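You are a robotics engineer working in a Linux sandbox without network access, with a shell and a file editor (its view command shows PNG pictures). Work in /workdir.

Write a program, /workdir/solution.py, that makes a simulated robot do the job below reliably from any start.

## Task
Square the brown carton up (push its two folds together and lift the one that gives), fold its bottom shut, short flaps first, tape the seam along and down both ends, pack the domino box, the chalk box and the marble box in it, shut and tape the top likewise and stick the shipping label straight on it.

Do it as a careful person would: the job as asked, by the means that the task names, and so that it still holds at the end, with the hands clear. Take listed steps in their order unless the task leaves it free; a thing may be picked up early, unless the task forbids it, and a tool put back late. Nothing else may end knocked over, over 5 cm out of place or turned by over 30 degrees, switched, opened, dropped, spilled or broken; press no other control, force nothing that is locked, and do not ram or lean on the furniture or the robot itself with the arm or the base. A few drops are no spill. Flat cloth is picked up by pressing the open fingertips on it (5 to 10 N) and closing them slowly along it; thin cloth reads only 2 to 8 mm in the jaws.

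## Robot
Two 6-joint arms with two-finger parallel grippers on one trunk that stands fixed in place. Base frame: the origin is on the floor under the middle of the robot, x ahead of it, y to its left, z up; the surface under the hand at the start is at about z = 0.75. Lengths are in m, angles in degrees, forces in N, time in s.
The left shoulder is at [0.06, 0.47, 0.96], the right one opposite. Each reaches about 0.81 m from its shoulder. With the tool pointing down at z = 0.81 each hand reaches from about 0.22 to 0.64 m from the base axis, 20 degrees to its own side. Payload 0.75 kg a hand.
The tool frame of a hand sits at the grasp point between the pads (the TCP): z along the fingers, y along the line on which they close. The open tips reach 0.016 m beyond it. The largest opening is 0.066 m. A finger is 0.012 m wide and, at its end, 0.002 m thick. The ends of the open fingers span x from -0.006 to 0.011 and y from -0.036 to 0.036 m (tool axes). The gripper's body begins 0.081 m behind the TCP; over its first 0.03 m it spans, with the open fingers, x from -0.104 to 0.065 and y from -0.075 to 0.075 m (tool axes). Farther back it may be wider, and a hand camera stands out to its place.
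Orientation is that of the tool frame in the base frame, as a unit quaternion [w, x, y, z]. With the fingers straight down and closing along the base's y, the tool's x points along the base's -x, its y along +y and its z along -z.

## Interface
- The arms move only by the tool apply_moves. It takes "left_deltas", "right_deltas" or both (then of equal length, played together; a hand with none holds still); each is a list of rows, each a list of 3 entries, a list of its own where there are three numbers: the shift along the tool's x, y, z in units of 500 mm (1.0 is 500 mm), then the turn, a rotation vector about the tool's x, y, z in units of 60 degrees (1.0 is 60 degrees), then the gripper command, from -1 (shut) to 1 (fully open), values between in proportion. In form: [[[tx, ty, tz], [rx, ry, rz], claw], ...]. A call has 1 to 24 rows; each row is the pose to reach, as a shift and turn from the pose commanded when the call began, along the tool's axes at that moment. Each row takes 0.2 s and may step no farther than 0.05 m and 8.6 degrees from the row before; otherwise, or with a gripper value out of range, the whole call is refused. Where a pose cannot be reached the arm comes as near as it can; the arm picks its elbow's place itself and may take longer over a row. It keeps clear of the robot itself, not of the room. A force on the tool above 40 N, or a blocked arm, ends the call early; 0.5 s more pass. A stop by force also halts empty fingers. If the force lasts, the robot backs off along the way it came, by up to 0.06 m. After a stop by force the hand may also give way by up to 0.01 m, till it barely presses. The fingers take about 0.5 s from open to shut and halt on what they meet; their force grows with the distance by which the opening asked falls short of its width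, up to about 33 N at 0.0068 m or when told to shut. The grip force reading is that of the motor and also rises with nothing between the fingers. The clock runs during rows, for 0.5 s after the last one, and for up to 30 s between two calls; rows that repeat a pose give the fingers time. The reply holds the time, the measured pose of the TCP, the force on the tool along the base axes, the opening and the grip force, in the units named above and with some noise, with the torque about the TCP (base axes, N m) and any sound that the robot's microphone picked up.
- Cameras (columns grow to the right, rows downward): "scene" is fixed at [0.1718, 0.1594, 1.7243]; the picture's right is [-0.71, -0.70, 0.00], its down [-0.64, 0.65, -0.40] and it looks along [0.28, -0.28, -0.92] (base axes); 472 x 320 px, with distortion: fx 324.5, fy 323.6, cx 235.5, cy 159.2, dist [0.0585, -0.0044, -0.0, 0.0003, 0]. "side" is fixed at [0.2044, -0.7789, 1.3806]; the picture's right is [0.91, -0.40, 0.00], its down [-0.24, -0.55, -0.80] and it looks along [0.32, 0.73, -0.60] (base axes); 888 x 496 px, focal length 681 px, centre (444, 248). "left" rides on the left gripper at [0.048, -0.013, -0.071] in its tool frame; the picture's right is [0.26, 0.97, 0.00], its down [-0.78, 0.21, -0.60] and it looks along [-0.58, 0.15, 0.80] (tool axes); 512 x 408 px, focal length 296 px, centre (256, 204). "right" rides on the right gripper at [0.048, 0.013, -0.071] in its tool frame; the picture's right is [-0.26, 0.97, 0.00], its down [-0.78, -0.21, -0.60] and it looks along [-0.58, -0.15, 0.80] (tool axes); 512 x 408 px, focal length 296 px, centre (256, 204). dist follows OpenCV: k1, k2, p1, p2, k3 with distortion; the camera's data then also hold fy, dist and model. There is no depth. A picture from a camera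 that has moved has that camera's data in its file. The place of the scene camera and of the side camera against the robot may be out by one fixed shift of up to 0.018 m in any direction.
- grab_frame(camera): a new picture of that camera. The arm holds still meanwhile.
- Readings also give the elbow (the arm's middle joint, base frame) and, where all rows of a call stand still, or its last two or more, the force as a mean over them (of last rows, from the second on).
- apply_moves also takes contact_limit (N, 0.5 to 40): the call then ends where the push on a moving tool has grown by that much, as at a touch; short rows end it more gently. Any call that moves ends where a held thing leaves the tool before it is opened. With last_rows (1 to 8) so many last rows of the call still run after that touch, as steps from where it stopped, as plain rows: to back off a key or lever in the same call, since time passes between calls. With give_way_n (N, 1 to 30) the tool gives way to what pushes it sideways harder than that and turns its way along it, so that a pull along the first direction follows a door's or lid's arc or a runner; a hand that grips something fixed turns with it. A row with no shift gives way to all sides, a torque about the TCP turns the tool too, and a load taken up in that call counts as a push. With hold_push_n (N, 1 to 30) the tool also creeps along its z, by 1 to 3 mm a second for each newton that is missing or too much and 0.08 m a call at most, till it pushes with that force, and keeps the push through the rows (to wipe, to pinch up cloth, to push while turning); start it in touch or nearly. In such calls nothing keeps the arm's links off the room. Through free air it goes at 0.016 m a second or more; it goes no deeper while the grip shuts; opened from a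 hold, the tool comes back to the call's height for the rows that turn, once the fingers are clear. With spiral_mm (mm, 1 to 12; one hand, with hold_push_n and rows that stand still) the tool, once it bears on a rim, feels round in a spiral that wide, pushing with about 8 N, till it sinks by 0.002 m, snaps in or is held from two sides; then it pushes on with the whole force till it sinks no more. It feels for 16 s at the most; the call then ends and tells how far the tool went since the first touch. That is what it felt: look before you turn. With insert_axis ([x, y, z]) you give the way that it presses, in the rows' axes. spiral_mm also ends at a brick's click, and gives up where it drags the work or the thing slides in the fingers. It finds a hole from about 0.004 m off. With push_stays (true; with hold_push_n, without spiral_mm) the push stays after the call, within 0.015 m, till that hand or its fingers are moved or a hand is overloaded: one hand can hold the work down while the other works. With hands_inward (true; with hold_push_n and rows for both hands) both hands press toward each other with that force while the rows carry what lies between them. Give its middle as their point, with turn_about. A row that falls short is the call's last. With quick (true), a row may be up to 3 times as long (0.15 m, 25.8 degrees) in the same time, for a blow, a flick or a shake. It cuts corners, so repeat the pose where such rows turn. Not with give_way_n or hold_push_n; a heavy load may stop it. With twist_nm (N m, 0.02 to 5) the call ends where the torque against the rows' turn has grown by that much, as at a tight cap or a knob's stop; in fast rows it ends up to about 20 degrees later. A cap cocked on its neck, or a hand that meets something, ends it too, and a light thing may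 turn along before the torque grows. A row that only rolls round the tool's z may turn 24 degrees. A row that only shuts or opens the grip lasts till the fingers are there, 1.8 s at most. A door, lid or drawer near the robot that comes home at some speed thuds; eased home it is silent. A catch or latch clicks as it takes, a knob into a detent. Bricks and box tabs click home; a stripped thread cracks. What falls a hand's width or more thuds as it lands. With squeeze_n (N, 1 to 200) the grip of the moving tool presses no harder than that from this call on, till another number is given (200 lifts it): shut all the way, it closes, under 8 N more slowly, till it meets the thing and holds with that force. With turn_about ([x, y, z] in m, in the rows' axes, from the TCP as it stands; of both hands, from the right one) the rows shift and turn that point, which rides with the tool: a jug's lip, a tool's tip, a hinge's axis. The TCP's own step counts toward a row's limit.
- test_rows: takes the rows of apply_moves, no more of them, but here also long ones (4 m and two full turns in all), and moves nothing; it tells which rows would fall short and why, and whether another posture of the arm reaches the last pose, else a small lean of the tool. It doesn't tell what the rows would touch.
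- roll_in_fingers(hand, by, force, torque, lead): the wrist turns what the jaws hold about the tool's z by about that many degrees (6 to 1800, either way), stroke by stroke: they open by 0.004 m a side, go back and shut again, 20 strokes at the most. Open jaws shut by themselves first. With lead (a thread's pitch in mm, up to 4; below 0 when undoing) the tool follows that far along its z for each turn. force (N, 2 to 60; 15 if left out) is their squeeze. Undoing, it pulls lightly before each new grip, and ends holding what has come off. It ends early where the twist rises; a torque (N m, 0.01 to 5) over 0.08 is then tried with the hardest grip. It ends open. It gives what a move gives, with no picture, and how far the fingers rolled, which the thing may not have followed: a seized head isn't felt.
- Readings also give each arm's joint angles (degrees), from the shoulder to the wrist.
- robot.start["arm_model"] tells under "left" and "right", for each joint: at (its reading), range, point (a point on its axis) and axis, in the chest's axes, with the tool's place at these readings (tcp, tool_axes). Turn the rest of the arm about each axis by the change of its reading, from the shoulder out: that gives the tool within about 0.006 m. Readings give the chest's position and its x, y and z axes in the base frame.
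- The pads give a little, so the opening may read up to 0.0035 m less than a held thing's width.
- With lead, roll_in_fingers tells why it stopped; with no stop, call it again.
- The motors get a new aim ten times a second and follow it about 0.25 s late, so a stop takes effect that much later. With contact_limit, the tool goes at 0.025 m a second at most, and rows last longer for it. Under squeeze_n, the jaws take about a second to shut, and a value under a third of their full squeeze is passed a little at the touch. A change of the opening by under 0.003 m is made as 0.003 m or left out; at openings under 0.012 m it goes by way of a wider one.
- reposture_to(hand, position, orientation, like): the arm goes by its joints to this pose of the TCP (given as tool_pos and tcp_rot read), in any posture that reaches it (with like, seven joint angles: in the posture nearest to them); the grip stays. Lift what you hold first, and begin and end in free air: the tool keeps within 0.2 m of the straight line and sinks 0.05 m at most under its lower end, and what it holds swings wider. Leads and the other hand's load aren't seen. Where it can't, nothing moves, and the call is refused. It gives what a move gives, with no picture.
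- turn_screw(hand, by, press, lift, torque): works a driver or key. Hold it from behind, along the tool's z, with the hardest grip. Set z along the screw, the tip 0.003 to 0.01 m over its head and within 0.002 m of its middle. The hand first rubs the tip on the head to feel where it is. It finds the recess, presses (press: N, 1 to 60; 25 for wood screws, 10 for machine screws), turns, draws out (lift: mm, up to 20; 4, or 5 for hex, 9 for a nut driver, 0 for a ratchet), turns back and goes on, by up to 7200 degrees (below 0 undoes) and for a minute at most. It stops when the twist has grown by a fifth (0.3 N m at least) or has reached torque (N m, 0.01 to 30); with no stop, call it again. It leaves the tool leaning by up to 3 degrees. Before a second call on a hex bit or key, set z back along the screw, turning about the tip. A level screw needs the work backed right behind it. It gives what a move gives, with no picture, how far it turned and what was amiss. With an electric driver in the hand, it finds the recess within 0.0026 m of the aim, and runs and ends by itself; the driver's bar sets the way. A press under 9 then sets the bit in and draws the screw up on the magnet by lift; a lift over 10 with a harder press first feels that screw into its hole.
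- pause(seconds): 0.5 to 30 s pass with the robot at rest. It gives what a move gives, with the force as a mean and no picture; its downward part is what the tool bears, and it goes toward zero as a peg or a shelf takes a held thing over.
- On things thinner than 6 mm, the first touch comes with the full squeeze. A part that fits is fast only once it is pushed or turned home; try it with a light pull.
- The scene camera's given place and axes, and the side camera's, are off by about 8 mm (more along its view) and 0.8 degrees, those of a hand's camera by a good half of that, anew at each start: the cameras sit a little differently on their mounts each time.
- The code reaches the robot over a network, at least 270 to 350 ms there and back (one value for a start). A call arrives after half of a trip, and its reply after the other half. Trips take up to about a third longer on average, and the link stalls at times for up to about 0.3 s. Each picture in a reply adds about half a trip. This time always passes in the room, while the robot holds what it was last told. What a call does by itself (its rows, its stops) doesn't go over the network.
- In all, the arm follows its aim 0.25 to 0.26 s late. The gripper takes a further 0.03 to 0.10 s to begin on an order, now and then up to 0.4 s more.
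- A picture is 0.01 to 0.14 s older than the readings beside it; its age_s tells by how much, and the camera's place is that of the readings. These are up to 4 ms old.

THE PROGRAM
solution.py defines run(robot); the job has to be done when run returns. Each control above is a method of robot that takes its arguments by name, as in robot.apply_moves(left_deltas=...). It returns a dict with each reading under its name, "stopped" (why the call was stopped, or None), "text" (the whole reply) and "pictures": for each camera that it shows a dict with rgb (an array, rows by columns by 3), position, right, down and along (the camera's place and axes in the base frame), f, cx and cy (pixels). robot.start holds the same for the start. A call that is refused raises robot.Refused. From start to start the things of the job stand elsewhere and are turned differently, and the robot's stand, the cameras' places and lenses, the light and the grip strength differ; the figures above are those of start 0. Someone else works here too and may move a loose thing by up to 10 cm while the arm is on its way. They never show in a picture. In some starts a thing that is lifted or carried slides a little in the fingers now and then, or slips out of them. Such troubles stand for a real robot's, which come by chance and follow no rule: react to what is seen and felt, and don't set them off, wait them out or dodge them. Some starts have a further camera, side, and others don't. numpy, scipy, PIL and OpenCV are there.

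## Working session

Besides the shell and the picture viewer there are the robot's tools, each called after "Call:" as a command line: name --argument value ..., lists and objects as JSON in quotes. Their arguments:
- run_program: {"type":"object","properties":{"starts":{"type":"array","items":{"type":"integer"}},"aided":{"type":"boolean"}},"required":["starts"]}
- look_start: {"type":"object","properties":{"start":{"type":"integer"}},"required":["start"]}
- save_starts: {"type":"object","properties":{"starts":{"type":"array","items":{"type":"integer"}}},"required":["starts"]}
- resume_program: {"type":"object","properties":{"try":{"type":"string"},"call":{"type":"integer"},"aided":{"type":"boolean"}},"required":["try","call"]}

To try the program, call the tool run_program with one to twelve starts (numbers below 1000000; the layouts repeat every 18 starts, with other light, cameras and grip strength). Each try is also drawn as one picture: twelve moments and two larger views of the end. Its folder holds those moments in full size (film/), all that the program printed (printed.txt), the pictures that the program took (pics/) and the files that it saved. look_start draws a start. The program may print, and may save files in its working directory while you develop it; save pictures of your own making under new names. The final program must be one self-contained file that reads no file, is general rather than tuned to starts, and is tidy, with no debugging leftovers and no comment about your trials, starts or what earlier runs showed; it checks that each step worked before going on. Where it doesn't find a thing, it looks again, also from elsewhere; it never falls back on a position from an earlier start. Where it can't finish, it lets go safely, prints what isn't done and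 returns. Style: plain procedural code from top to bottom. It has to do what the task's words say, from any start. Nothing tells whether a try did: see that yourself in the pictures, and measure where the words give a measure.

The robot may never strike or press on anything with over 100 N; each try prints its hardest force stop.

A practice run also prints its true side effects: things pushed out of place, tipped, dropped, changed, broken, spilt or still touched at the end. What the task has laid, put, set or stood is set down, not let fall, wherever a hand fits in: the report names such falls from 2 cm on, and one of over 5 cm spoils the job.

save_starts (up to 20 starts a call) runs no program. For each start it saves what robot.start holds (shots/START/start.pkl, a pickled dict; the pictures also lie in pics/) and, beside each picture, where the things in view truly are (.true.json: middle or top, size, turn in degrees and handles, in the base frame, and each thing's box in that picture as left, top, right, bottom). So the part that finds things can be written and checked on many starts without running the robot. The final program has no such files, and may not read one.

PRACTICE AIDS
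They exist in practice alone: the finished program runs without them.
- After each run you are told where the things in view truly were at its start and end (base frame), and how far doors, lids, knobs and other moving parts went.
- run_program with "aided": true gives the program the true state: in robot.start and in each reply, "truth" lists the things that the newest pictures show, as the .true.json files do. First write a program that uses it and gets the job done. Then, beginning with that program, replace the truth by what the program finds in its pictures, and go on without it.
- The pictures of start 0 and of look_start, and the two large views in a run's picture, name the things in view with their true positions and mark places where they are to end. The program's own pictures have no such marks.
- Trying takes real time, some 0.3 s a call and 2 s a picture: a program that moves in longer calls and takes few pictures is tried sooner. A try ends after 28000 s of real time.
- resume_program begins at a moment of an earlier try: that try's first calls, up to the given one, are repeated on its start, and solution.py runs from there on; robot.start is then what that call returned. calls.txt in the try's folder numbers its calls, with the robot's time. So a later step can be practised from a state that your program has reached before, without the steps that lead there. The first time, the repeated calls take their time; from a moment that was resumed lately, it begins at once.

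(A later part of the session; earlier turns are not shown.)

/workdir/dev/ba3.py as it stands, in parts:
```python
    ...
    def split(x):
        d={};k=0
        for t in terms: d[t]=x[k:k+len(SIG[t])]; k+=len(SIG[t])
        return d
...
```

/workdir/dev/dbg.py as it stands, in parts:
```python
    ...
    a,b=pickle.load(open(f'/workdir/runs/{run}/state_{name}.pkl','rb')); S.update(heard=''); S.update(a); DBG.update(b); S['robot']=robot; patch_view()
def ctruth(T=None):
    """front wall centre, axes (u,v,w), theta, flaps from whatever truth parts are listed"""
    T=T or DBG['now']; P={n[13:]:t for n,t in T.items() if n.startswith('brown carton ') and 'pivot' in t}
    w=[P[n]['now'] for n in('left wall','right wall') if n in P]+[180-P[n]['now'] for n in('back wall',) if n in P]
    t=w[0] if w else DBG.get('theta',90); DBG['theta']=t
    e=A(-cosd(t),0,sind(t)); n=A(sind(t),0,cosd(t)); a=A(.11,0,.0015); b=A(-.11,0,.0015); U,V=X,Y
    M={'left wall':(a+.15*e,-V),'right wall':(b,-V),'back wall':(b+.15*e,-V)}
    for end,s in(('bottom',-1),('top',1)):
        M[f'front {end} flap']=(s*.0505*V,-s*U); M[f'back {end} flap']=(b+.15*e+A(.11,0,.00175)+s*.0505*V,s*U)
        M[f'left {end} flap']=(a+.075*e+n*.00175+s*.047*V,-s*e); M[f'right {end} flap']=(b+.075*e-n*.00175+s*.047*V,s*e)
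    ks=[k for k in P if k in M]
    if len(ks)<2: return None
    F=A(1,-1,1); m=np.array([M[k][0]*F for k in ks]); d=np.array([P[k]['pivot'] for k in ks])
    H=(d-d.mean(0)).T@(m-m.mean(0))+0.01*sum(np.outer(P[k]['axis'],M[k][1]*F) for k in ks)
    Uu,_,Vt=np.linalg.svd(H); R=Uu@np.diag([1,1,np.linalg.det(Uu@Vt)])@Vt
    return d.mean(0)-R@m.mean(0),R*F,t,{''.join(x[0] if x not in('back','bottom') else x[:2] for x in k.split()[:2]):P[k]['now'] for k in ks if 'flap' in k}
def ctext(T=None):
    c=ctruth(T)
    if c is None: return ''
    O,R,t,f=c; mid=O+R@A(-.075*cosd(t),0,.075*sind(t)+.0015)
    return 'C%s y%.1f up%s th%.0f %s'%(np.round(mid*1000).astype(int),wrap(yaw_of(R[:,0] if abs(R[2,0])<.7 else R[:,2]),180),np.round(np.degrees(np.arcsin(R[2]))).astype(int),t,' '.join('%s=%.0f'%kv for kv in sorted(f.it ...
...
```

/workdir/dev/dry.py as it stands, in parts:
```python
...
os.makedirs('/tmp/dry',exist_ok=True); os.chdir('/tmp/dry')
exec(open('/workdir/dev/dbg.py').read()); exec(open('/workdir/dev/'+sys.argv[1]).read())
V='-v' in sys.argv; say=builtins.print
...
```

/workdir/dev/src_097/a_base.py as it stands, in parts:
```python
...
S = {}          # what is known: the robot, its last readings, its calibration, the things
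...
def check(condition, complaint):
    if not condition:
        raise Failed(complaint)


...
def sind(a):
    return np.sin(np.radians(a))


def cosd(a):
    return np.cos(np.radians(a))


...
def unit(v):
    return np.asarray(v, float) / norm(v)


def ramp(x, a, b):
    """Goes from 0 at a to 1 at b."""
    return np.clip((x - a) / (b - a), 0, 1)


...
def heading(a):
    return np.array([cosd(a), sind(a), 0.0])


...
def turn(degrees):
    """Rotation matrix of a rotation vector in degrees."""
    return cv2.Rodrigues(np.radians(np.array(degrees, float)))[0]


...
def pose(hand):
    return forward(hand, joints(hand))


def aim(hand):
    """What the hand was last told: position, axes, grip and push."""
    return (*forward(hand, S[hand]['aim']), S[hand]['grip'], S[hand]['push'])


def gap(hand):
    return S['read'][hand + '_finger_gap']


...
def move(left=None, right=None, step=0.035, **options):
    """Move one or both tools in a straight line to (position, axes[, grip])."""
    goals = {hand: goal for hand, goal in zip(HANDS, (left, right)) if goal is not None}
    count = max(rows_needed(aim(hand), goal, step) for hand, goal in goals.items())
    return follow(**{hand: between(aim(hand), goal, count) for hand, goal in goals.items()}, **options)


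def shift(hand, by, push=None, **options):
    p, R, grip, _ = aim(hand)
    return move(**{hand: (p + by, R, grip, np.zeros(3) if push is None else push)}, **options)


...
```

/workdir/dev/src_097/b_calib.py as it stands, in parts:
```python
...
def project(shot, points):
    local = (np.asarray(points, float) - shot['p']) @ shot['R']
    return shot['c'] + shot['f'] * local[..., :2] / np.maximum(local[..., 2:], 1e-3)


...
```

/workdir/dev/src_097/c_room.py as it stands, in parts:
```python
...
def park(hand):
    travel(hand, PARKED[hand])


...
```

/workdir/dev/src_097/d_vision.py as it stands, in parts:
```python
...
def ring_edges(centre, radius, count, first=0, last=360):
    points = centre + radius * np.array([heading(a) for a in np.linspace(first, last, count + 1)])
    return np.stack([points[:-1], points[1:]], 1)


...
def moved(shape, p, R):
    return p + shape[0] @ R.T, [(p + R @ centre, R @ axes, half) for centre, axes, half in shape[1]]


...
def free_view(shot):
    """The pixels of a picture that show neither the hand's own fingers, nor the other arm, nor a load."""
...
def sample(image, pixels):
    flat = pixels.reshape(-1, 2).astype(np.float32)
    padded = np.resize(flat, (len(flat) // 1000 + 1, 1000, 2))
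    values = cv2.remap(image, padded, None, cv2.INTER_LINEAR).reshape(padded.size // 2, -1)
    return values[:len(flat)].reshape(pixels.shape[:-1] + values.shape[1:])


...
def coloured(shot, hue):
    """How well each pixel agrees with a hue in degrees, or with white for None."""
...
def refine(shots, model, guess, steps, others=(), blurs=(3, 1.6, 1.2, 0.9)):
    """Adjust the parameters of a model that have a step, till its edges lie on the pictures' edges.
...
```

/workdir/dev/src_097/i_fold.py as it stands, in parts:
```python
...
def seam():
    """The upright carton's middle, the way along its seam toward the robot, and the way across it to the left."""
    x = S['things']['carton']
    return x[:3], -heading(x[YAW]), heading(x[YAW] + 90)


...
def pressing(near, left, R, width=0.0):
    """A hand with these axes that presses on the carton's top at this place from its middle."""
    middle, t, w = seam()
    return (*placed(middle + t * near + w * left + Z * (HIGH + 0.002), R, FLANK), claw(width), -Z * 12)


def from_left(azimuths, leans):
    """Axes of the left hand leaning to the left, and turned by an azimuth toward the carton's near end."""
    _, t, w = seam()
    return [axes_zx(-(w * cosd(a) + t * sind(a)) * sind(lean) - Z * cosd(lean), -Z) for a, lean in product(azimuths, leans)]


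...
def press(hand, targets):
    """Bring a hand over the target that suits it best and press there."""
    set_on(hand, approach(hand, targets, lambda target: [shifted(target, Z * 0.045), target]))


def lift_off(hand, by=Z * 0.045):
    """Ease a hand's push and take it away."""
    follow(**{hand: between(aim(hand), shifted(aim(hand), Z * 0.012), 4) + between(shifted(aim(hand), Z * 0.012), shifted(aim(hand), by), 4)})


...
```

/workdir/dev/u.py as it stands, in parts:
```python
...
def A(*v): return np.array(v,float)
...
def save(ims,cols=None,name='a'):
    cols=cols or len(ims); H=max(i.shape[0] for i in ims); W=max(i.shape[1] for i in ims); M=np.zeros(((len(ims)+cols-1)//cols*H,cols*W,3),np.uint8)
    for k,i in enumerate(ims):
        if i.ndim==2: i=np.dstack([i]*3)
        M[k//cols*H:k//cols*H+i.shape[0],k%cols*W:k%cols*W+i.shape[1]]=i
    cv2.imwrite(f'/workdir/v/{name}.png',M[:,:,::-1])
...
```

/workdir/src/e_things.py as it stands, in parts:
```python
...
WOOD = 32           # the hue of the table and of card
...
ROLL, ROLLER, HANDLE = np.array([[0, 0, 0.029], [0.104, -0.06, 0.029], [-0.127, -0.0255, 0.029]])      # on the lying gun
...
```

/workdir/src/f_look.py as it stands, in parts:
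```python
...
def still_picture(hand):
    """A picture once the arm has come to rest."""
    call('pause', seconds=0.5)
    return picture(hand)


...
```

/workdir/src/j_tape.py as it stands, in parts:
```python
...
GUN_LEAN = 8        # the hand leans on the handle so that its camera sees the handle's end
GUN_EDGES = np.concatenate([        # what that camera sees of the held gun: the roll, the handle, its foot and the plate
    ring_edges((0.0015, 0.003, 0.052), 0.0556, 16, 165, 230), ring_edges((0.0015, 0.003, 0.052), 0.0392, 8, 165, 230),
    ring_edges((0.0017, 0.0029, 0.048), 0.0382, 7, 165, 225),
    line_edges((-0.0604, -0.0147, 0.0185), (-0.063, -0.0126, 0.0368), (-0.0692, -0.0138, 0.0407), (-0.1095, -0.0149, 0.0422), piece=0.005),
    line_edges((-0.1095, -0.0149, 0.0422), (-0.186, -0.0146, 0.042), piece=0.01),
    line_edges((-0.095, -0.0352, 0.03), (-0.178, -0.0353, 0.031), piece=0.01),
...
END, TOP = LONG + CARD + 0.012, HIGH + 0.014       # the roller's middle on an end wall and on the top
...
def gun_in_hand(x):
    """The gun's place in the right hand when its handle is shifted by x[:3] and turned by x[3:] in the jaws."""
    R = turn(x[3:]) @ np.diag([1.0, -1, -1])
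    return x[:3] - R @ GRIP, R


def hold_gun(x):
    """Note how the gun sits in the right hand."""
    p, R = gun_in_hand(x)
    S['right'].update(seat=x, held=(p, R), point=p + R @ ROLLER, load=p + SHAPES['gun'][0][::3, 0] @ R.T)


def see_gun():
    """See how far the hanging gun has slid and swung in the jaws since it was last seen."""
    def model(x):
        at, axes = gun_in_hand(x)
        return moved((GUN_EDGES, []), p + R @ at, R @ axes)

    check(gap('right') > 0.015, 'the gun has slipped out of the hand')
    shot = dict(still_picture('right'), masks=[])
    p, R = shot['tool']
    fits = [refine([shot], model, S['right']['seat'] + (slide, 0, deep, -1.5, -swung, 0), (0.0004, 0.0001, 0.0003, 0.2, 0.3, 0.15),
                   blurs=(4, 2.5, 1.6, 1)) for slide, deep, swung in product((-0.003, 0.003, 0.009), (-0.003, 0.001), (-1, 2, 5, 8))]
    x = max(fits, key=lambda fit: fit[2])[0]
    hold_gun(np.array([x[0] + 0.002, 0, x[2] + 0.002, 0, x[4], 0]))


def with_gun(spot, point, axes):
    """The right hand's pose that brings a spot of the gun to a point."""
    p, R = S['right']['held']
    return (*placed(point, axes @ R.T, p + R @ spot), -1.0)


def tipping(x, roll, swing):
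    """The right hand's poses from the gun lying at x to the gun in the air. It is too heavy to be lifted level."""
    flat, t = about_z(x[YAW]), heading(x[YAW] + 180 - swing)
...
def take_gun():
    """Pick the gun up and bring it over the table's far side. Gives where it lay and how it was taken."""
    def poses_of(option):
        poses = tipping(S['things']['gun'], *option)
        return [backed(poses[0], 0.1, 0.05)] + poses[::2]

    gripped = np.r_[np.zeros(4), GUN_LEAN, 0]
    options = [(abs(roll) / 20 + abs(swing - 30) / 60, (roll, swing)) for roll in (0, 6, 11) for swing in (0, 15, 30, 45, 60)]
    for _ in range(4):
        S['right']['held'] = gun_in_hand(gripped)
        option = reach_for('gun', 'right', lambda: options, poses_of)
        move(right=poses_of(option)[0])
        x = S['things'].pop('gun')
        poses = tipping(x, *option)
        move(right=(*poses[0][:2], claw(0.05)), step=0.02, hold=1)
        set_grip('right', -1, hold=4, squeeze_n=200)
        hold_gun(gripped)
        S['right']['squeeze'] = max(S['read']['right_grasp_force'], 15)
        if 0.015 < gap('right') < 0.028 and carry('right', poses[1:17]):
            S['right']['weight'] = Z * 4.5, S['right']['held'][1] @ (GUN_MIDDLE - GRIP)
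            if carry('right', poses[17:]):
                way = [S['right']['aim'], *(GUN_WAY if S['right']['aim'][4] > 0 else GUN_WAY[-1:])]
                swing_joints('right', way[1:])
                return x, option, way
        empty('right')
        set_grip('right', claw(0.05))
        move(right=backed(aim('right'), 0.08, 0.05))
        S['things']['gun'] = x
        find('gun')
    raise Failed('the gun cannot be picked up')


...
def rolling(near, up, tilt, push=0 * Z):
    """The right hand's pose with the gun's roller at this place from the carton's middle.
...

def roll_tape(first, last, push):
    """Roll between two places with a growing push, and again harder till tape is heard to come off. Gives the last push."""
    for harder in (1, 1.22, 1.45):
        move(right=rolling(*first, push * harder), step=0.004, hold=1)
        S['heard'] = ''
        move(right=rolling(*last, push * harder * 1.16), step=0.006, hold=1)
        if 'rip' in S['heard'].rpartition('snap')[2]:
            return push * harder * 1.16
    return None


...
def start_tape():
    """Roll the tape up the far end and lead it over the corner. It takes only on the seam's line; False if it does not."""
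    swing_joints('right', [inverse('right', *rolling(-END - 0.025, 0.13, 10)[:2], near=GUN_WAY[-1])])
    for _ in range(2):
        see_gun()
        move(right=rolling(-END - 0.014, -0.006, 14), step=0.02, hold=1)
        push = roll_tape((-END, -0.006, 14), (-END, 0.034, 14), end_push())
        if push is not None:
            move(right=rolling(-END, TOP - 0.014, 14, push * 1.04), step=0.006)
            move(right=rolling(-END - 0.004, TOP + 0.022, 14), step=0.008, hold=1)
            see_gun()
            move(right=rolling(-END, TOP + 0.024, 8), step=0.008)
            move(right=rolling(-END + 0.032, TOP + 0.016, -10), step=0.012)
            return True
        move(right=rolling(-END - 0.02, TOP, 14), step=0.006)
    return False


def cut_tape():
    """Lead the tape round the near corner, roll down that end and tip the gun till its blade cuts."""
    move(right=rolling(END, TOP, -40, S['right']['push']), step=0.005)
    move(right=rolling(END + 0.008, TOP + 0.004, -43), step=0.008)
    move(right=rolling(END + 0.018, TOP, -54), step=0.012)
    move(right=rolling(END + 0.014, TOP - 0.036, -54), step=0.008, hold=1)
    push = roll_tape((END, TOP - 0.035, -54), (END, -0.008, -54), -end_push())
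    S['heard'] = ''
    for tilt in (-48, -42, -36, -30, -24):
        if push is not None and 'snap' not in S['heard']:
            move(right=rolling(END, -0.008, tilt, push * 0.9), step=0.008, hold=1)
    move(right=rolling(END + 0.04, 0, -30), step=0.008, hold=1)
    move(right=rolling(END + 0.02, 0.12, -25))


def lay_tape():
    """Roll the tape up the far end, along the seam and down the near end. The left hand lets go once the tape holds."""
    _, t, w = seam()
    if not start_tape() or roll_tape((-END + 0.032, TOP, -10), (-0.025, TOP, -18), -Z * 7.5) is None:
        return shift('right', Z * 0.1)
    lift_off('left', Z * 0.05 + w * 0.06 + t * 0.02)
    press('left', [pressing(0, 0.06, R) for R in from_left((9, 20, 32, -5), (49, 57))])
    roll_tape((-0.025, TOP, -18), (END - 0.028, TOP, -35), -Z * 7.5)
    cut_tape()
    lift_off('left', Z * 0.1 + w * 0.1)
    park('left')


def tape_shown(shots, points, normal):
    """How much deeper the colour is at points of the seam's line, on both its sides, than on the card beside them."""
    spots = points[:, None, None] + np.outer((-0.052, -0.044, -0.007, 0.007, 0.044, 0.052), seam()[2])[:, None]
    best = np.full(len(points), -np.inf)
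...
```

View /workdir/v/a.png

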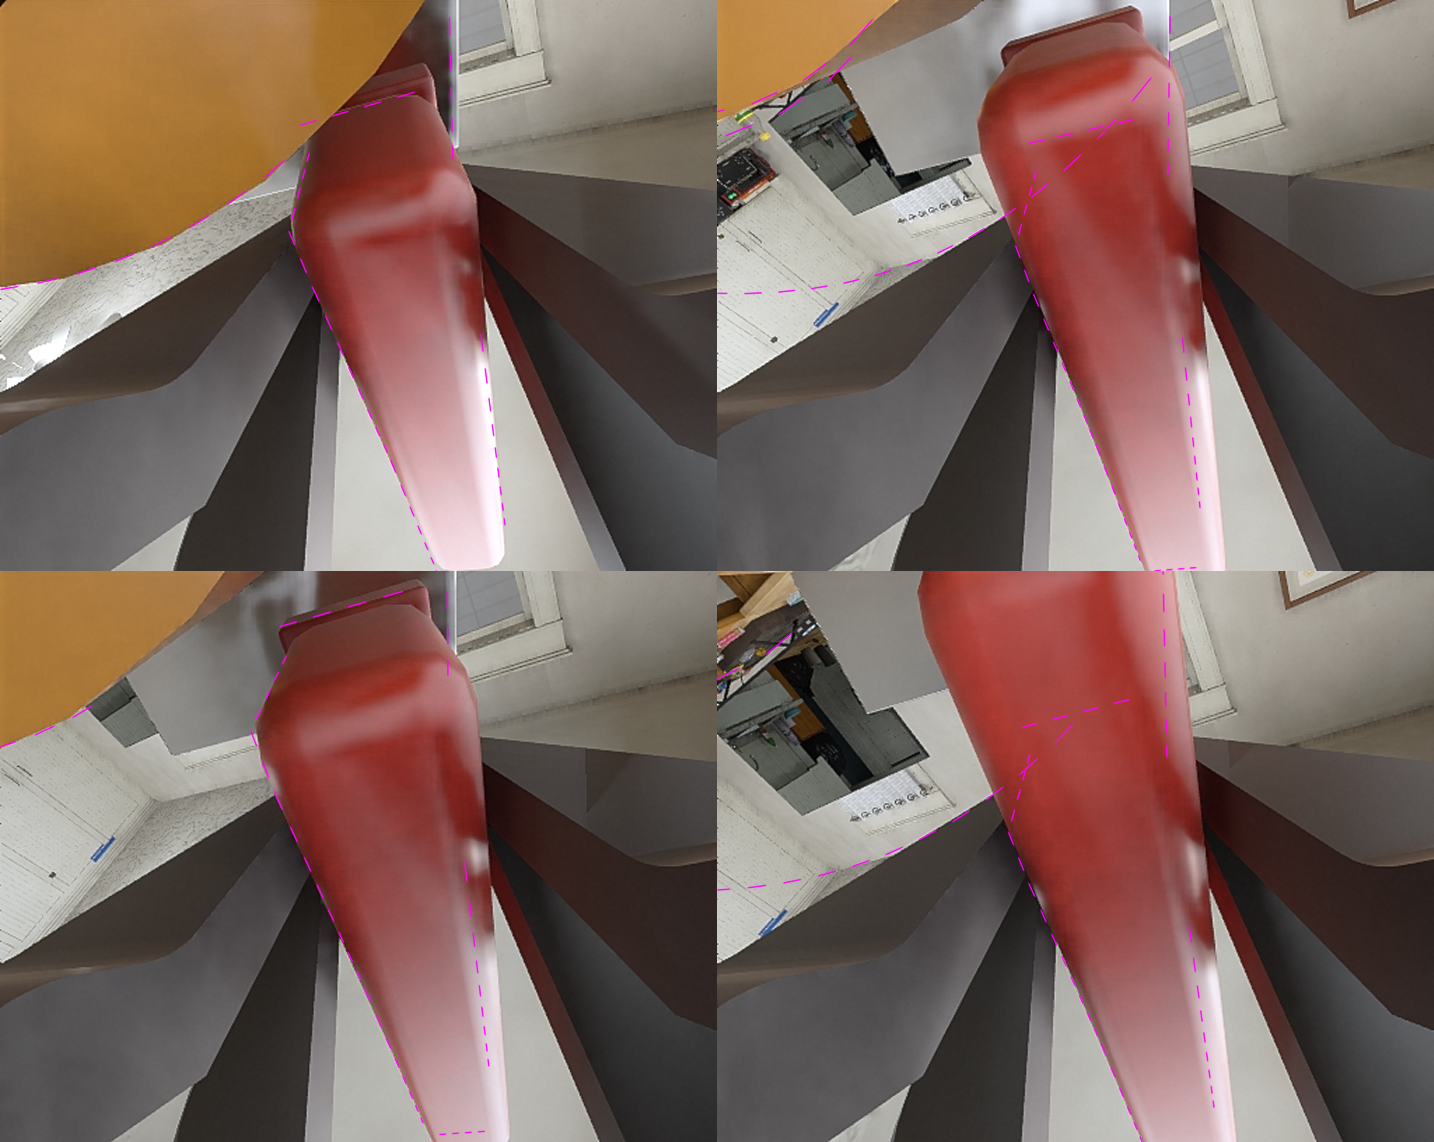

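```bash
cd /workdir; cat > dev/q26.py <<'E'
exec(open('/workdir/dev/u.py').read())
G=pickle.load(open('dev/gunshots2.pkl','rb'))
seen=set(); o=[]
for s in G:
    if s['run'] in seen: continue
    seen.add(s['run']); hsv=cv2.cvtColor(s['rgb'].astype(np.float32)/255,cv2.COLOR_RGB2HSV)
    print(s['run'],np.percentile(hsv[10:90,10:90].reshape(-1,3),[5,95],axis=0).T.round(2).tolist())
    o.append(cv2.resize(s['rgb'],None,fx=.5,fy=.5))
save(o,6)
E
python dev/q26.py | sed -E 's/([0-9]\.[0-9]{2})[0-9]+/\1/g'
```

```text
093_start24 [[27.0, 30.34], [0.68, 0.78], [0.43, 0.49]]
094_start24 [[17.84, 30.0], [0.63, 0.91], [0.16, 0.51]]
095_start10 [[15.79, 29.06], [0.51, 0.86], [0.09, 0.42]]
095_start11 [[2.54, 5.06], [0.46, 0.58], [0.54, 0.58]]
095_start12 [[0.91, 4.29], [0.48, 0.59], [0.52, 0.57]]
/095_start8 [[0.0, 359.06], [0.33, 0.47], [0.59, 0.62]]
/096_start8 [[0.0, 359.0], [0.28, 0.41], [0.59, 0.62]]
097_start14 [[2.86, 32.34], [0.6, 0.92], [0.22, 0.81]]
097_start15 [[4.06, 15.48], [0.61, 0.85], [0.31, 0.84]]
097_start16 [[3.65, 18.95], [0.62, 0.88], [0.21, 0.72]]
097_start29 [[4.1, 5.74], [0.61, 0.65], [0.71, 0.75]]
097_start30 [[3.08, 31.23], [0.47, 0.88], [0.16, 0.58]]
097_start31 [[32.57, 33.89], [0.64, 0.7], [0.62, 0.64]]
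098_start25 [[5.35, 31.84], [0.64, 0.9], [0.2, 0.62]]
098_start31 [[32.39, 33.78], [0.64, 0.69], [0.69, 0.72]]
098_start36 [[1.86, 13.58], [0.55, 0.82], [0.3, 0.67]]
098_start37 [[29.78, 32.03], [0.63, 0.67], [0.78, 0.85]]
098_start40 [[1.05, 30.91], [0.55, 0.92], [0.12, 0.42]]
098_start42 [[2.45, 5.4], [0.57, 0.64], [0.61, 0.65]]
098_start43 [[1.35, 3.33], [0.55, 0.62], [0.55, 0.6]]
```

View /workdir/v/a.png

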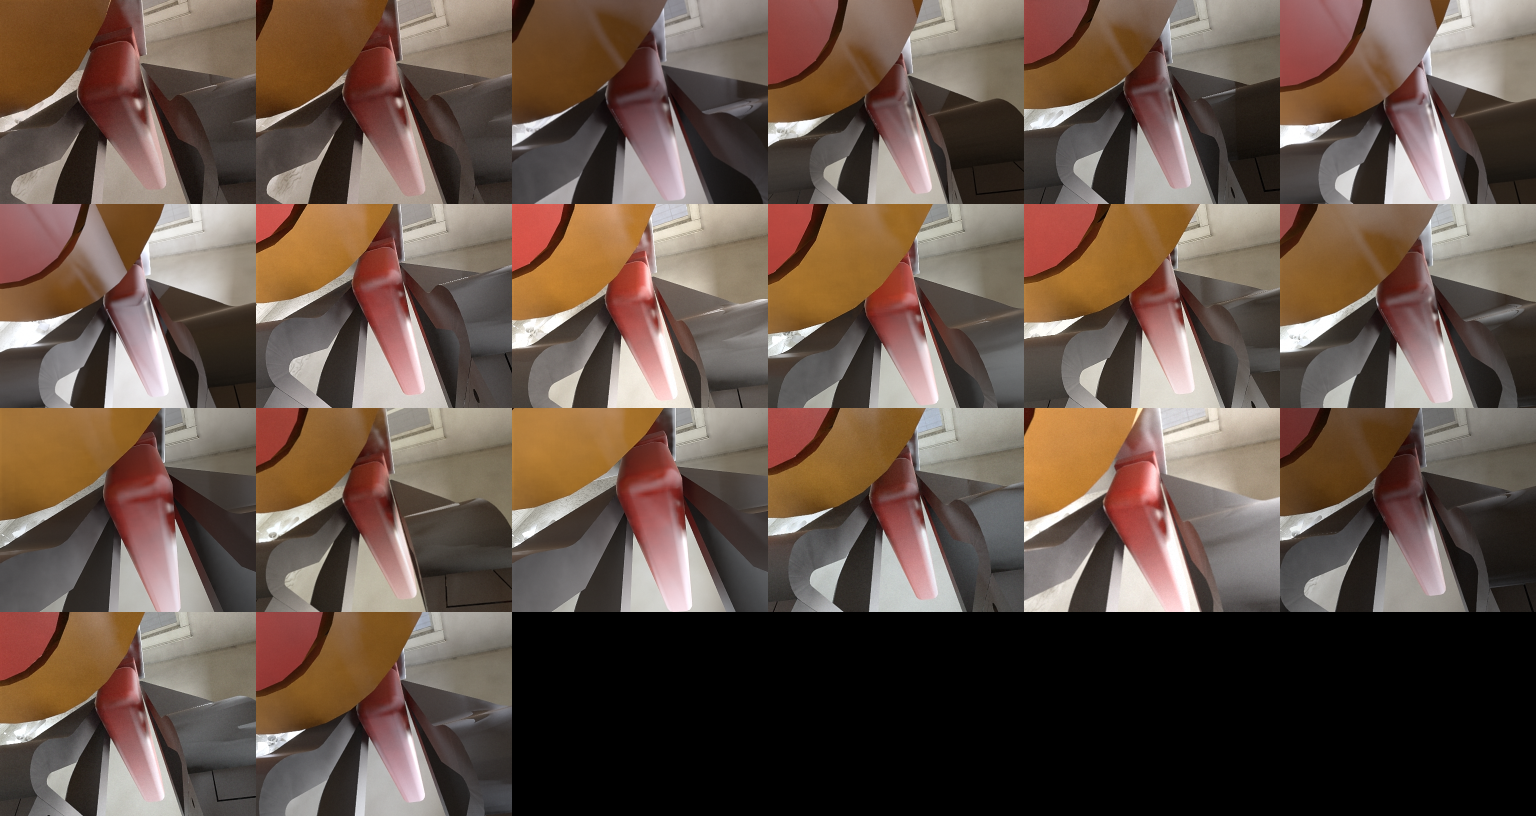

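```bash
cd /workdir; cat > dev/q27.py <<'E'
exec(open('/workdir/dev/u.py').read())
G=pickle.load(open('dev/gunshots2.pkl','rb'))
def fit(shot):
    p,R=shot['tool']
    def model(x):
        at, axes = gun_in_hand(x); return moved((GUN_EDGES, []), p + R @ at, R @ axes)
    amber=coloured(shot,WOOD)*ramp(cv2.cvtColor(shot['rgb'],cv2.COLOR_RGB2HSV)[...,1],80,130).astype(np.float32)
    def mismatch(x):
        at, axes = gun_in_hand(x); t=0
        for r,w in((.046,1),(.053,1),(.059,0),(.066,0)):
            px=project(shot,p+(at+ring_edges((0.0015, 0.003, 0.052), r, 16, 165, 230)[:,0]@axes.T)@R.T)
            t+=(abs(sample(amber,px)-w)*sample(free_view(shot),px)).sum()
        return t
    out=[]
    for slide,deep,piv in product((-.002,.004,.01,.016),(-.004,0.001),(0,3,6,9)):
        x,m,t=refine([shot],model,(slide,0,deep,-1.5,piv,0),(0.0004, 0.0001, 0.0003, 0.2, 0.3, 0.15),blurs=(4,2.5,1.6,1))
        out.append((t,mismatch(x),x))
    return out
from multiprocessing import Pool
with Pool(2) as P: F=P.map(fit,G)
pickle.dump(F,open('dev/gunfits.pkl','wb'))
E
time python dev/q27.py; cat > dev/q28.py <<'E'
exec(open('/workdir/dev/u.py').read())
G=pickle.load(open('dev/gunshots2.pkl','rb')); F=pickle.load(open('dev/gunfits.pkl','rb'))
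for k,(s,f) in enumerate(zip(G,F)):
    o=[]
    for w in (0,1.5):
        t,m,x=max(f,key=lambda e:e[0]-w*e[1]); at,ax=gun_in_hand(A(x[0]+.002,0,x[2]+.002,0,x[4],0)); e=(at+ax@ROLLER)*1000-s['true']
        o.append('%3.0f %3.0f p%4.1f d%4.1f t%3.0f m%2.0f'%(e[0],e[2],-x[4]-s['piv'],x[2]*1000,t,m))
    if o[0]!=o[1] or s['run'][-2:] in('31','25'): print(k,s['run'],s['n'],round(s['true'][0]),' | '.join(o))
E
python dev/q28.py
```

```text
0 093_start24 177 186   1   6 p-1.5 d-3.8 t 98 m 8 |   0   2 p-2.5 d-5.3 t 94 m 6
1 093_start24 184 197  -0  11 p-0.5 d-3.3 t 89 m 2 |  -0  11 p-0.5 d-3.4 t 89 m 2
2 093_start24 260 179  -1  12 p-0.5 d 3.9 t 96 m10 |  -1  12 p-0.4 d 3.9 t 96 m10
4 093_start24 277 210 -27  11 p-0.8 d 0.3 t 81 m25 |  -6  13 p-0.7 d 1.7 t 77 m 3
6 093_start24 333 198   1   8 p-1.1 d-1.7 t 99 m 5 |   1   8 p-1.1 d-1.8 t 99 m 5
7 093_start24 340 211 -27  -4 p-5.6 d 0.1 t 79 m26 | -12  12 p-1.5 d 2.2 t 77 m 4
9 094_start24 186 194   1  11 p-0.7 d-2.3 t103 m 3 |   1  11 p-0.7 d-2.4 t103 m 3
10 095_start10 210 189  -5   4 p 0.9 d 0.7 t109 m 3 |  -5   4 p 1.0 d 0.8 t109 m 3
12 095_start10 520 190  -7   4 p 0.9 d 0.8 t102 m 6 |  -5  -1 p 0.0 d-1.4 t 97 m 3
16 095_start11 193 186   0  -1 p 0.2 d-2.1 t150 m 8 |   0  -1 p 0.2 d-2.1 t149 m 8
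17 095_start11 200 190   1  -3 p-0.2 d-3.5 t158 m 5 |   0  -3 p-0.3 d-3.4 t158 m 5
19 095_start11 275 186   1  -1 p 0.3 d 0.2 t156 m 6 |   1  -1 p 0.3 d 0.2 t155 m 5
20 095_start11 344 186   0  -2 p 0.3 d-0.7 t153 m 5 |   0  -2 p 0.2 d-0.8 t153 m 5
21 095_start11 351 189   2  -2 p 0.1 d-1.2 t156 m 5 |   1  -2 p 0.1 d-1.4 t156 m 5
24 095_start12 191 185   0  -4 p 0.3 d 0.5 t157 m 7 |   0  -5 p 0.3 d 0.5 t156 m 6
26 095_start12 277 184   0  -5 p 0.1 d 2.7 t156 m 7 |   0  -5 p 0.0 d 2.4 t155 m 7
27 095_start12 284 187  -0  -4 p 0.3 d 2.0 t161 m 5 |  -0  -5 p 0.1 d 1.7 t159 m 4
29 095_start12 365 186   1  -5 p-0.0 d 1.7 t166 m 6 |   0  -4 p 0.2 d 2.3 t166 m 5
30 095_start12 435 184  -0  -6 p-0.0 d 3.8 t165 m 3 |  -0  -6 p-0.1 d 3.8 t165 m 2
31 095_start12 442 187   0  -6 p-0.3 d 3.3 t168 m 4 |   0  -5 p-0.0 d 3.9 t167 m 3
37 097_start14 188 188   3   1 p 0.2 d 1.6 t142 m 4 |   3   1 p 0.3 d 1.6 t142 m 4
42 097_start15 489 186   1  -0 p-0.3 d 2.3 t148 m 6 |   1  -0 p-0.3 d 2.4 t148 m 6
43 097_start15 496 192   2  -1 p-0.3 d 1.3 t135 m 4 |   2   1 p 0.1 d 1.3 t135 m 4
44 097_start16 181 186   0   2 p 0.6 d 0.1 t131 m 5 |   0   3 p 0.6 d 0.1 t131 m 5
45 097_start16 188 189   0   4 p 1.2 d-1.2 t136 m 6 |   0   1 p 0.2 d-0.6 t136 m 6
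48 097_start29 193 185   0  -1 p 0.6 d-0.6 t137 m 5 |   0  -1 p 0.6 d-0.7 t137 m 5
51 097_start29 530 189   0  -2 p-0.0 d-1.1 t153 m 9 |   0  -3 p-0.2 d-1.5 t153 m 8
56 097_start31 191 190  -4   8 p 2.1 d 0.9 t 99 m 6 |  -4   8 p 2.1 d 0.9 t 99 m 6
57 097_start31 200 197  -2   6 p 0.2 d 3.2 t 87 m 0 |  -2   6 p 0.2 d 3.2 t 87 m 0
58 097_start31 269 188  -3  12 p 3.6 d 1.2 t101 m 6 |  -3  12 p 3.6 d 1.2 t101 m 6
59 097_start31 278 197  -2  -1 p-2.1 d 5.8 t 94 m 0 |  -2  -1 p-2.1 d 5.8 t 94 m 0
60 097_start31 345 190  -5   4 p 0.4 d 2.7 t104 m 6 |  -5   4 p 0.4 d 2.7 t104 m 6
61 097_start31 354 199  -2   7 p 0.1 d 5.0 t 91 m 0 |  -2   7 p 0.1 d 5.0 t 91 m 0
62 097_start31 393 189  -2   8 p 2.5 d 0.8 t103 m 5 |  -2   8 p 2.5 d 0.8 t103 m 5
63 097_start31 402 199  -3   8 p 0.4 d 5.8 t 94 m 0 |  -3   8 p 0.4 d 5.8 t 94 m 0
64 098_start25 195 188   0   8 p 2.3 d 2.8 t159 m 3 |   0   8 p 2.2 d 2.7 t159 m 3
65 098_start25 204 199   1  -3 p-0.8 d 1.1 t119 m 2 |   1  -3 p-0.8 d 1.3 t119 m 2
66 098_start25 499 179  -1  16 p 4.6 d 3.7 t158 m 5 |  -1  16 p 4.6 d 3.7 t158 m 5
67 098_start25 506 186   1   1 p-0.9 d 3.6 t169 m 5 |   1   1 p-0.9 d 3.6 t169 m 5
68 098_start31 189 188  -0  12 p 3.2 d 2.3 t102 m 5 |  -0  12 p 3.2 d 2.3 t102 m 5
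69 098_start31 198 197 -16   1 p-1.8 d 7.9 t 98 m31 |  -0  -7 p-3.6 d 5.7 t 88 m 0
70 098_start31 278 187  -0   8 p 1.3 d 5.1 t107 m 5 |  -0   8 p 1.3 d 5.1 t107 m 5
71 098_start31 287 197 -17   6 p-0.9 d 9.3 t102 m32 |  -1  -5 p-3.4 d 6.9 t 90 m 0
72 098_start31 366 186  -2  16 p 3.8 d 1.3 t 93 m 7 |  -2  16 p 3.9 d 1.2 t 93 m 6
73 098_start31 376 199 -17   1 p-2.2 d 4.6 t 86 m27 |  -0   5 p-0.9 d 3.9 t 84 m 2
74 098_start31 385 208 -18  -7 p-4.2 d 2.9 t 76 m12 | -10 -15 p-5.8 d 0.1 t 70 m 1
78 098_start36 504 187   2  -8 p 1.1 d 1.1 t152 m 1 |   2  -8 p 1.1 d 1.2 t152 m 1
79 098_start37 184 183   3  -9 p 0.5 d-3.5 t104 m 6 |   3  -9 p 0.5 d-3.5 t104 m 5
80 098_start37 191 187   1 -13 p-2.7 d 2.5 t104 m 5 |   1 -13 p-3.3 d 3.3 t101 m 2
81 098_start37 477 185  -1  -6 p 0.3 d 1.2 t110 m 7 |   2  -2 p 3.5 d-5.0 t106 m 4
83 098_start40 192 185  -1   6 p 0.1 d 2.2 t143 m 3 |  -1   7 p 0.2 d 2.2 t143 m 3
85 098_start40 496 185  -1   7 p-0.0 d 2.5 t147 m 4 |  -1   7 p 0.1 d 2.4 t147 m 4
88 098_start42 188 193  -1  12 p-0.6 d 1.4 t148 m 3 |  -1  11 p-0.6 d 1.4 t148 m 2
89 098_start42 473 187  -1  13 p 0.2 d 1.1 t156 m 4 |  -1  13 p 0.1 d 1.1 t156 m 4
90 098_start42 480 195  -0  13 p-0.1 d 0.0 t138 m 2 |  -0  13 p-0.1 d-0.1 t138 m 1
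93 098_start43 485 187  -2   3 p 0.5 d 4.6 t157 m 3 |  -2   4 p 0.6 d 4.8 t157 m 3
real	1m11.717s
user	2m21.279s
sys	0m0.214s
```

```bash
cd /workdir; cat > dev/q29.py <<'E'
exec(open('/workdir/dev/u.py').read())
DBG={}
src=open('dev/dbg.py').read(); exec(src[src.index('def ctruth'):src.index('def ctext')])
G=pickle.load(open('dev/gunshots2.pkl','rb'))
for s in G:
    c=ctruth(s['truth']); m=c[0]+c[1]@A(-.075*cosd(c[2]),0,.075*sind(c[2])+.0015)
    s['off']=s['tool'][1].T@(s['things']['carton'][:3]-m)*1000
pickle.dump(G,open('dev/gunshots2.pkl','wb'))
F=pickle.load(open('dev/gunfits.pkl','rb'))
from itertools import groupby
for run,ks in groupby(range(len(G)),lambda k:G[k]['run']):
    o=[]; ks=list(ks)
    for k in ks:
        s=G[k]; t,m,x=max(F[k],key=lambda e:e[0]-1.5*e[1]); at,ax=gun_in_hand(A(x[0]+.002,0,x[2]+.002,0,x[4],0)); e=(at+ax@ROLLER)*1000-s['true']-s['off']
        o.append('%3.0f,%3.0f(y%4.1f)'%(e[0],e[2],x[1]*1000))
    print(run,G[ks[0]]['f'].__round__(),G[ks[0]]['off'].round(),' '.join(o))
E
python dev/q29.py
```

```text
093_start24 296 [ 1. -6. 13.]  -1,-11(y-0.4)  -0, -2(y-0.9)  -4,  2(y-0.5)  -0,  1(y-0.8)  -7,  2(y-1.1)  -0,  1(y-0.8)   2, -2(y-0.4) -10,  1(y-1.6)
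094_start24 296 [ 1. -7. 14.]  -1, -0(y-0.8)   1, -3(y-0.7)
095_start10 296 [-3. -3.  0.]  -3,  4(y 1.3)  -2, -4(y 2.1)  -2, -3(y 2.2)  -2, -4(y 2.2)  -1, -4(y 2.0)  -0, -1(y 2.2)
095_start11 296 [ 3. -0. -1.]  -2, -1(y 0.2)  -2, -2(y 1.1)   2, -1(y 0.2)   3,  1(y 0.3)   2,  0(y 0.5)   3, -0(y 0.7)   3,  1(y 0.4)   3, -0(y 0.8)
095_start12 296 [-2. -7. -4.]   3, -0(y 1.2)   2, -1(y 1.7)   3, -1(y 1.2)   3, -1(y 1.7)   3,  1(y 0.9)   4,  1(y 1.4)   3, -1(y 1.3)   4,  1(y 1.3)
/095_start8 296 [ 2. -4.  0.]  -2,  3(y 1.6)  -1,  3(y 1.7)
/096_start8 296 [ 1.  2. -1.]  -1, -0(y 1.4)   0,  1(y 1.5)
097_start14 296 [ 3. -3. -1.]  -0,  2(y-0.1)  -0,  3(y-0.1)  -2, -2(y 0.0)  -2, -2(y 0.2)
097_start15 296 [ 1.  1. -2.]  -0,  2(y 1.6)   0,  3(y 2.0)  -0,  1(y 1.8)   1,  2(y 2.1)
097_start16 296 [ 3. -2.  1.]  -3,  2(y 0.8)  -3,  0(y 1.2)  -0,  1(y 1.1)  -0,  2(y 1.3)
097_start29 296 [-2. -6. -3.]   2,  2(y 1.2)   2, -1(y 1.3)   1,  2(y 1.4)   1, -1(y 1.4)
097_start30 296 [-2. -5. -3.]   1,  2(y 1.0)   2, -4(y 1.3)  -0, -2(y 1.0)  -0, -0(y 0.9)
097_start31 296 [-0.  2.  1.]  -4,  8(y 0.6)  -2,  5(y 0.1)   0, 12(y 0.9)   1, -0(y 0.0)  -1,  4(y 0.4)   1,  8(y 0.0)   1,  8(y 1.0)   0,  8(y 0.0)
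098_start25 296 [-2. -4.  0.]   2,  8(y 1.6)   4, -2(y 1.8)  -0, 13(y 1.6)   2, -1(y 0.3)
098_start31 296 [1. 2. 1.]  -2, 10(y 0.9)  -1, -8(y 0.2)   1,  8(y 0.4)   1, -4(y 0.1)   1, 17(y 0.5)   3,  5(y-0.0)  -6,-14(y 0.3)
098_start36 296 [ 4. -2. -6.]  -2, -6(y 1.5)  -3, -2(y 1.1)   1, -1(y 1.1)   1,  1(y 0.8)
098_start37 296 [-2. -4. -6.]   5, -3(y 2.6)   2, -6(y 0.0)   2,  3(y 3.7)   2,  4(y 3.5)
098_start40 296 [ -1. -10.   6.]  -0,  1(y 0.4)   1,  1(y 0.5)   0,  1(y 0.4)  -0,  2(y 0.6)
098_start42 296 [ 3. -5.  9.]  -3,  4(y 0.4)  -3,  3(y 0.5)  -3,  5(y 0.5)  -2,  5(y 0.4)
098_start43 296 [ 1. -7.  3.]  -3,  1(y 0.3)  -2,  1(y 0.8)  -2,  1(y 0.7)  -1,  2(y 0.4)
```

```bash
cd /workdir; for r in runs/09[78]_start*; do echo -n "$(basename $r): "; grep -E 'lay_tape' $r/trace.txt | awk '/start_tape/{f=1;next} f&&/roll_tape/{print; n++; if(n%2==0)f=0}' | sed -E 's/\[ */[/g; s/ +/ /g; s/.* e\[[-0-9]+ [-0-9]+ ([-0-9]+)\] F\[[-0-9]+ [-0-9]+ ([-0-9]+)\].*inp([-0-9]+).*carton\[([-0-9]+) .*/e\1 F\2 i\3 n\4;/' | tr '\n' ' '; echo; done
```

```text
097_start14: e0 F8 i-0 n-104; e0 F5 i-1 n-32; e1 F8 i-0 n-100; e0 F2 i-0 n-28; 
097_start15: e0 F8 i-0 n-105; e0 F5 i-1 n-32; e0 F7 i-1 n-105; e-1 F2 i-1 n-34; 
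097_start16: e3 F10 i-0 n-102; e2 F5 i-1 n-31; e0 F8 i-1 n-103; e-1 F2 i-1 n-30; 
097_start29: e-5 F2 i-1 n-116; e-5 F0 i-6 n-54; e-2 F7 i-1 n-105; e-2 F0 i-1 n-30; 
097_start30: e-3 F5 i-1 n-108; e-3 F2 i-1 n-32; e-1 F6 i-1 n-106; e-1 F1 i-1 n-30; 
097_start31: e4 F11 i0 n-108; e2 F6 i-0 n-38; e0 F9 i1 n-106; e-1 F5 i0 n-34; e0 F7 i1 n-107; e-9 F2 i-12 n-79; e1 F9 i1 n-106; e0 F4 i1 n-35; 
098_start25: e-3 F5 i-0 n-99; e-3 F4 i-0 n-29; e-1 F5 i-0 n-95; e-2 F1 i-1 n-31; 
098_start31: e18 F19 i1 n-100; e2 F6 i-11 n-77; e16 F18 i1 n-100; e3 F5 i-10 n-74; e21 F20 i1 n-110; e-2 F3 i-17 n-106; 
098_start36: e1 F8 i-2 n-100; e1 F7 i-1 n-33; e-2 F5 i-1 n-95; e-2 F1 i-2 n-32; 
098_start37: e-2 F4 i-1 n-98; e-2 F3 i-1 n-31; e-2 F6 i-1 n-97; e-1 F1 i-1 n-30; 
098_start40: e1 F8 i-1 n-98; e0 F5 i-0 n-32; e-1 F7 i-0 n-95; e-2 F3 i-0 n-29; 
098_start41: 
098_start42: e4 F11 i1 n-94; e2 F6 i-0 n-34; e3 F7 i1 n-93; e1 F3 i0 n-29; 
098_start43: e3 F7 i-1 n-104; e2 F4 i-1 n-40; e1 F7 i-1 n-99; e0 F1 i-1 n-33; 
```

```bash
cd /workdir; python - <<'E'
p='src/j_tape.py'; s=open(p).read()
def rep(a,b):
    global s
    assert s.count(a)==1,a
    s=s.replace(a,b)
rep("""GUN_EDGES = np.concatenate([        # what that camera sees of the held gun: the roll, the handle, its foot and the plate
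    ring_edges((0.0015, 0.003, 0.052), 0.0556, 16, 165, 230), ring_edges((0.0015, 0.003, 0.052), 0.0392, 8, 165, 230),
""","""ROLL_FACE = np.array([0.0015, 0.003, 0.052])
GUN_EDGES = np.concatenate([        # what that camera sees of the held gun: the roll, the handle, its foot and the plate
    ring_edges(ROLL_FACE, 0.0556, 16, 165, 230), ring_edges(ROLL_FACE, 0.0392, 8, 165, 230),
""")
rep(s[s.index('def see_gun():'):s.index('def with_gun')],'''def see_gun():
    """See how far the hanging gun has slid and swung in the jaws since it was last seen."""
    def model(x, edges=GUN_EDGES):
        at, axes = gun_in_hand(x)
        return moved((edges, []), p + R @ at, R @ axes)

    def off_colour(x):
        radii = np.repeat((0.046, 0.053, 0.059, 0.066), 16)
        pixels = project(shot, model(x, ROLL_FACE + radii[:, None] * [heading(a) for a in range(165, 229, 4)] * 4)[0])
        return np.abs(sample(amber, pixels)[:, 0] - (radii < 0.0556)) @ sample(free_view(shot), pixels)[:, 0]

    check(gap('right') > 0.015, 'the gun has slipped out of the hand')
    shot = dict(still_picture('right'), masks=[])
    p, R = shot['tool']
    amber = coloured(shot, WOOD) * (cv2.cvtColor(shot['rgb'], cv2.COLOR_RGB2HSV)[..., 1] > 100)
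    fits = [refine([shot], model, S['right']['seat'] + (slide, 0, deep, -1.5, -swung, 0), (0.0004, 0.0001, 0.0003, 0.2, 0.3, 0.15),
                   blurs=(4, 2.5, 1.6, 1)) for slide, deep, swung in product((-0.003, 0.003, 0.009), (-0.003, 0.001), (-1, 2, 5, 8))]
    x = max(fits, key=lambda fit: fit[2] - 1.5 * off_colour(fit[0]))[0]
    hold_gun(np.array([x[0] + 0.002, 0, x[2] + 0.002, 0, x[4], 0]))
    S['right']['shut'] = gap('right')


'''.replace("radii[:, None] * [heading(a) for a in range(165, 229, 4)] * 4","radii[:, None] * ([heading(a) for a in range(165, 229, 4)] * 4)"))
rep('''def roll_tape(first, last, push):''','''def roll_to(near, up, tilt, push, step):
    """Roll to a place. The jaws' opening tells how far the gun has twisted in them; if that keeps the roller off, roll on."""
    middle, t, w = seam()
    target, way = rolling(near, up, tilt, push), unit(np.cross(w, push))
    for _ in range(3):
        move(right=target, step=step, hold=1)
        p, R = pose('right')
        twist = 3500 * (gap('right') - S['right']['shut']) * (1 if near < END else -1) * (up < TOP or 1)
        miss = (middle + t * near + Z * up - p - turn(-w * twist) @ R @ S['right']['point']) @ way
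        if abs(miss) < 0.017:
            return
        target = (target[0] + way * np.clip(0.7 * miss, -0.03, 0.03), *target[1:])


def roll_tape(first, last, push):'''.replace("(1 if near < END else -1) * (up < TOP or 1)","np.sign(push @ (t - Z / 2))"))
rep("""        move(right=rolling(*first, push * harder), step=0.004, hold=1)
        S['heard'] = ''
        move(right=rolling(*last, push * harder * 1.16), step=0.006, hold=1)
""","""        roll_to(*first, push * harder, 0.004)
        S['heard'] = ''
        roll_to(*last, push * harder * 1.16, 0.006)
""")
rep("""            move(right=rolling(-END + 0.032, TOP + 0.016, -10), step=0.012)
            return True
""","""            move(right=rolling(-END + 0.032, TOP + 0.016, -10), step=0.012)
            move(right=rolling(-END + 0.032, TOP, -10, -Z * 7.5), step=0.004, hold=1)
            longer = pose('right')[0][2] - aim('right')[0][2]
            hold_gun(S['right']['seat'] + np.eye(6)[0] * longer * (longer > 0.007))
            return True
""")
rep("""    move(right=rolling(END, TOP, -40, S['right']['push']), step=0.005)
""","""    roll_to(END, TOP, -40, S['right']['push'], 0.005)
""")
rep("""    cut_tape()
    lift_off('left', Z * 0.1 + w * 0.1)
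    park('left')
""","""    cut_tape()
""")
rep("""    _, t, w = seam()
    if not start_tape() or roll_tape((-END + 0.032, TOP, -10), (-0.025, TOP, -18), -Z * 7.5) is None:
        return shift('right', Z * 0.1)
    lift_off('left', Z * 0.05 + w * 0.06 + t * 0.02)
    press('left', [pressing(0, 0.06, R) for R in from_left((9, 20, 32, -5), (49, 57))])
    roll_tape((-0.025, TOP, -18), (END - 0.028, TOP, -35), -Z * 7.5)
    cut_tape()
""","""    _, t, w = seam()
    if not start_tape() or roll_tape((-END + 0.032, TOP, -10), (-0.025, TOP, -18), -Z * 7.5) is None:
        return shift('right', Z * 0.1)
    lift_off('left', Z * 0.05 + w * 0.06 + t * 0.02)
    try:
        press('left', [pressing(0, 0.06, R) for R in from_left((9, 20, 32, -5), (49, 57))])
    except Failed:
        shift('right', Z * 0.1)
    else:
        roll_tape((-0.025, TOP, -18), (END - 0.028, TOP, -35), -Z * 7.5)
        cut_tape()
    lift_off('left', Z * 0.1 + w * 0.1)
    park('left')
""")
rep("""    for _ in range(4):
        S['right']['held'] = gun_in_hand(gripped)""","""    lay = []
    for _ in range(4):
        S['right']['held'] = gun_in_hand(gripped)""")
rep("""        x = S['things'].pop('gun')
        poses = tipping(x, *option)
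""","""        x = S['things'].pop('gun')
        poses = tipping(x, *option)
        lay.append((x, option))
""")
rep("""                return x, option, way
""","""                return (*lay[0], way)
""")
open(p,'w').write(s)
E
sed -n '/^def take_gun/,/^def rolling/p' src/j_tape.py; python - <<'E'
import pickle,glob
for f in sorted(glob.glob('/workdir/runs/0[89]*/state_take_gun1.pkl')):
    a,b=pickle.load(open(f,'rb')); print(f.split('/')[-2],a['right'].get('squeeze'),end='; ')
E
```

```text
def take_gun():
    """Pick the gun up and bring it over the table's far side. Gives where it lay and how it was taken."""
    def poses_of(option):
        poses = tipping(S['things']['gun'], *option)
        return [backed(poses[0], 0.1, 0.05)] + poses[::2]

    gripped = np.r_[np.zeros(4), GUN_LEAN, 0]
    options = [(abs(roll) / 20 + abs(swing - 30) / 60, (roll, swing)) for roll in (0, 6, 11) for swing in (0, 15, 30, 45, 60)]
    lay = []
    for _ in range(4):
        S['right']['held'] = gun_in_hand(gripped)
        option = reach_for('gun', 'right', lambda: options, poses_of)
        move(right=poses_of(option)[0])
        x = S['things'].pop('gun')
        poses = tipping(x, *option)
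        lay.append((x, option))
        move(right=(*poses[0][:2], claw(0.05)), step=0.02, hold=1)
        set_grip('right', -1, hold=4, squeeze_n=200)
        hold_gun(gripped)
        S['right']['squeeze'] = max(S['read']['right_grasp_force'], 15)
        if 0.015 < gap('right') < 0.028 and carry('right', poses[1:17]):
            S['right']['weight'] = Z * 4.5, S['right']['held'][1] @ (GUN_MIDDLE - GRIP)
            if carry('right', poses[17:]):
                way = [S['right']['aim'], *(GUN_WAY if S['right']['aim'][4] > 0 else GUN_WAY[-1:])]
                swing_joints('right', way[1:])
                return (*lay[0], way)
        empty('right')
        set_grip('right', claw(0.05))
        move(right=backed(aim('right'), 0.08, 0.05))
        S['things']['gun'] = x
        find('gun')
    raise Failed('the gun cannot be picked up')


def put_gun_back(x, option, way):
    swing_joints('right', way[::-1])
    poses = tipping(x, *option)[::-1]
    follow(right=poses[:7])
    empty('right')
    follow(right=poses[7:], hold=1)
    set_grip('right', claw(0.05), hold=3)
    S['things']['gun'] = x
    move(right=backed(poses[-1], 0.1, 0.05))


def rolling(near, up, tilt, push=0 * Z):
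084_start17 None; 084_start9 None; 086_start0 None; 086_start1 None; 086_start3 None; 087_start20 None; 087_start22 None; 087_start23 None; 087_start24 None; 087_start25 None; 089_start24 None; 090_start24 None; 091_start24 None; 092_start24 None; 093_start24 21.2; 094_start24 21.2; 095_start10 30.2; 095_start11 32.8; 095_start12 33.1; 095_start8 27.9; 097_start14 28.4; 097_start15 27.0; 097_start16 33.2; 097_start29 32.7; 097_start30 33.1; 097_start31 22.2; 098_start25 24.1; 098_start31 22.3; 098_start36 30.5; 098_start37 30.3; 098_start40 32.8; 098_start42 25.0; 098_start43 30.0; 
```

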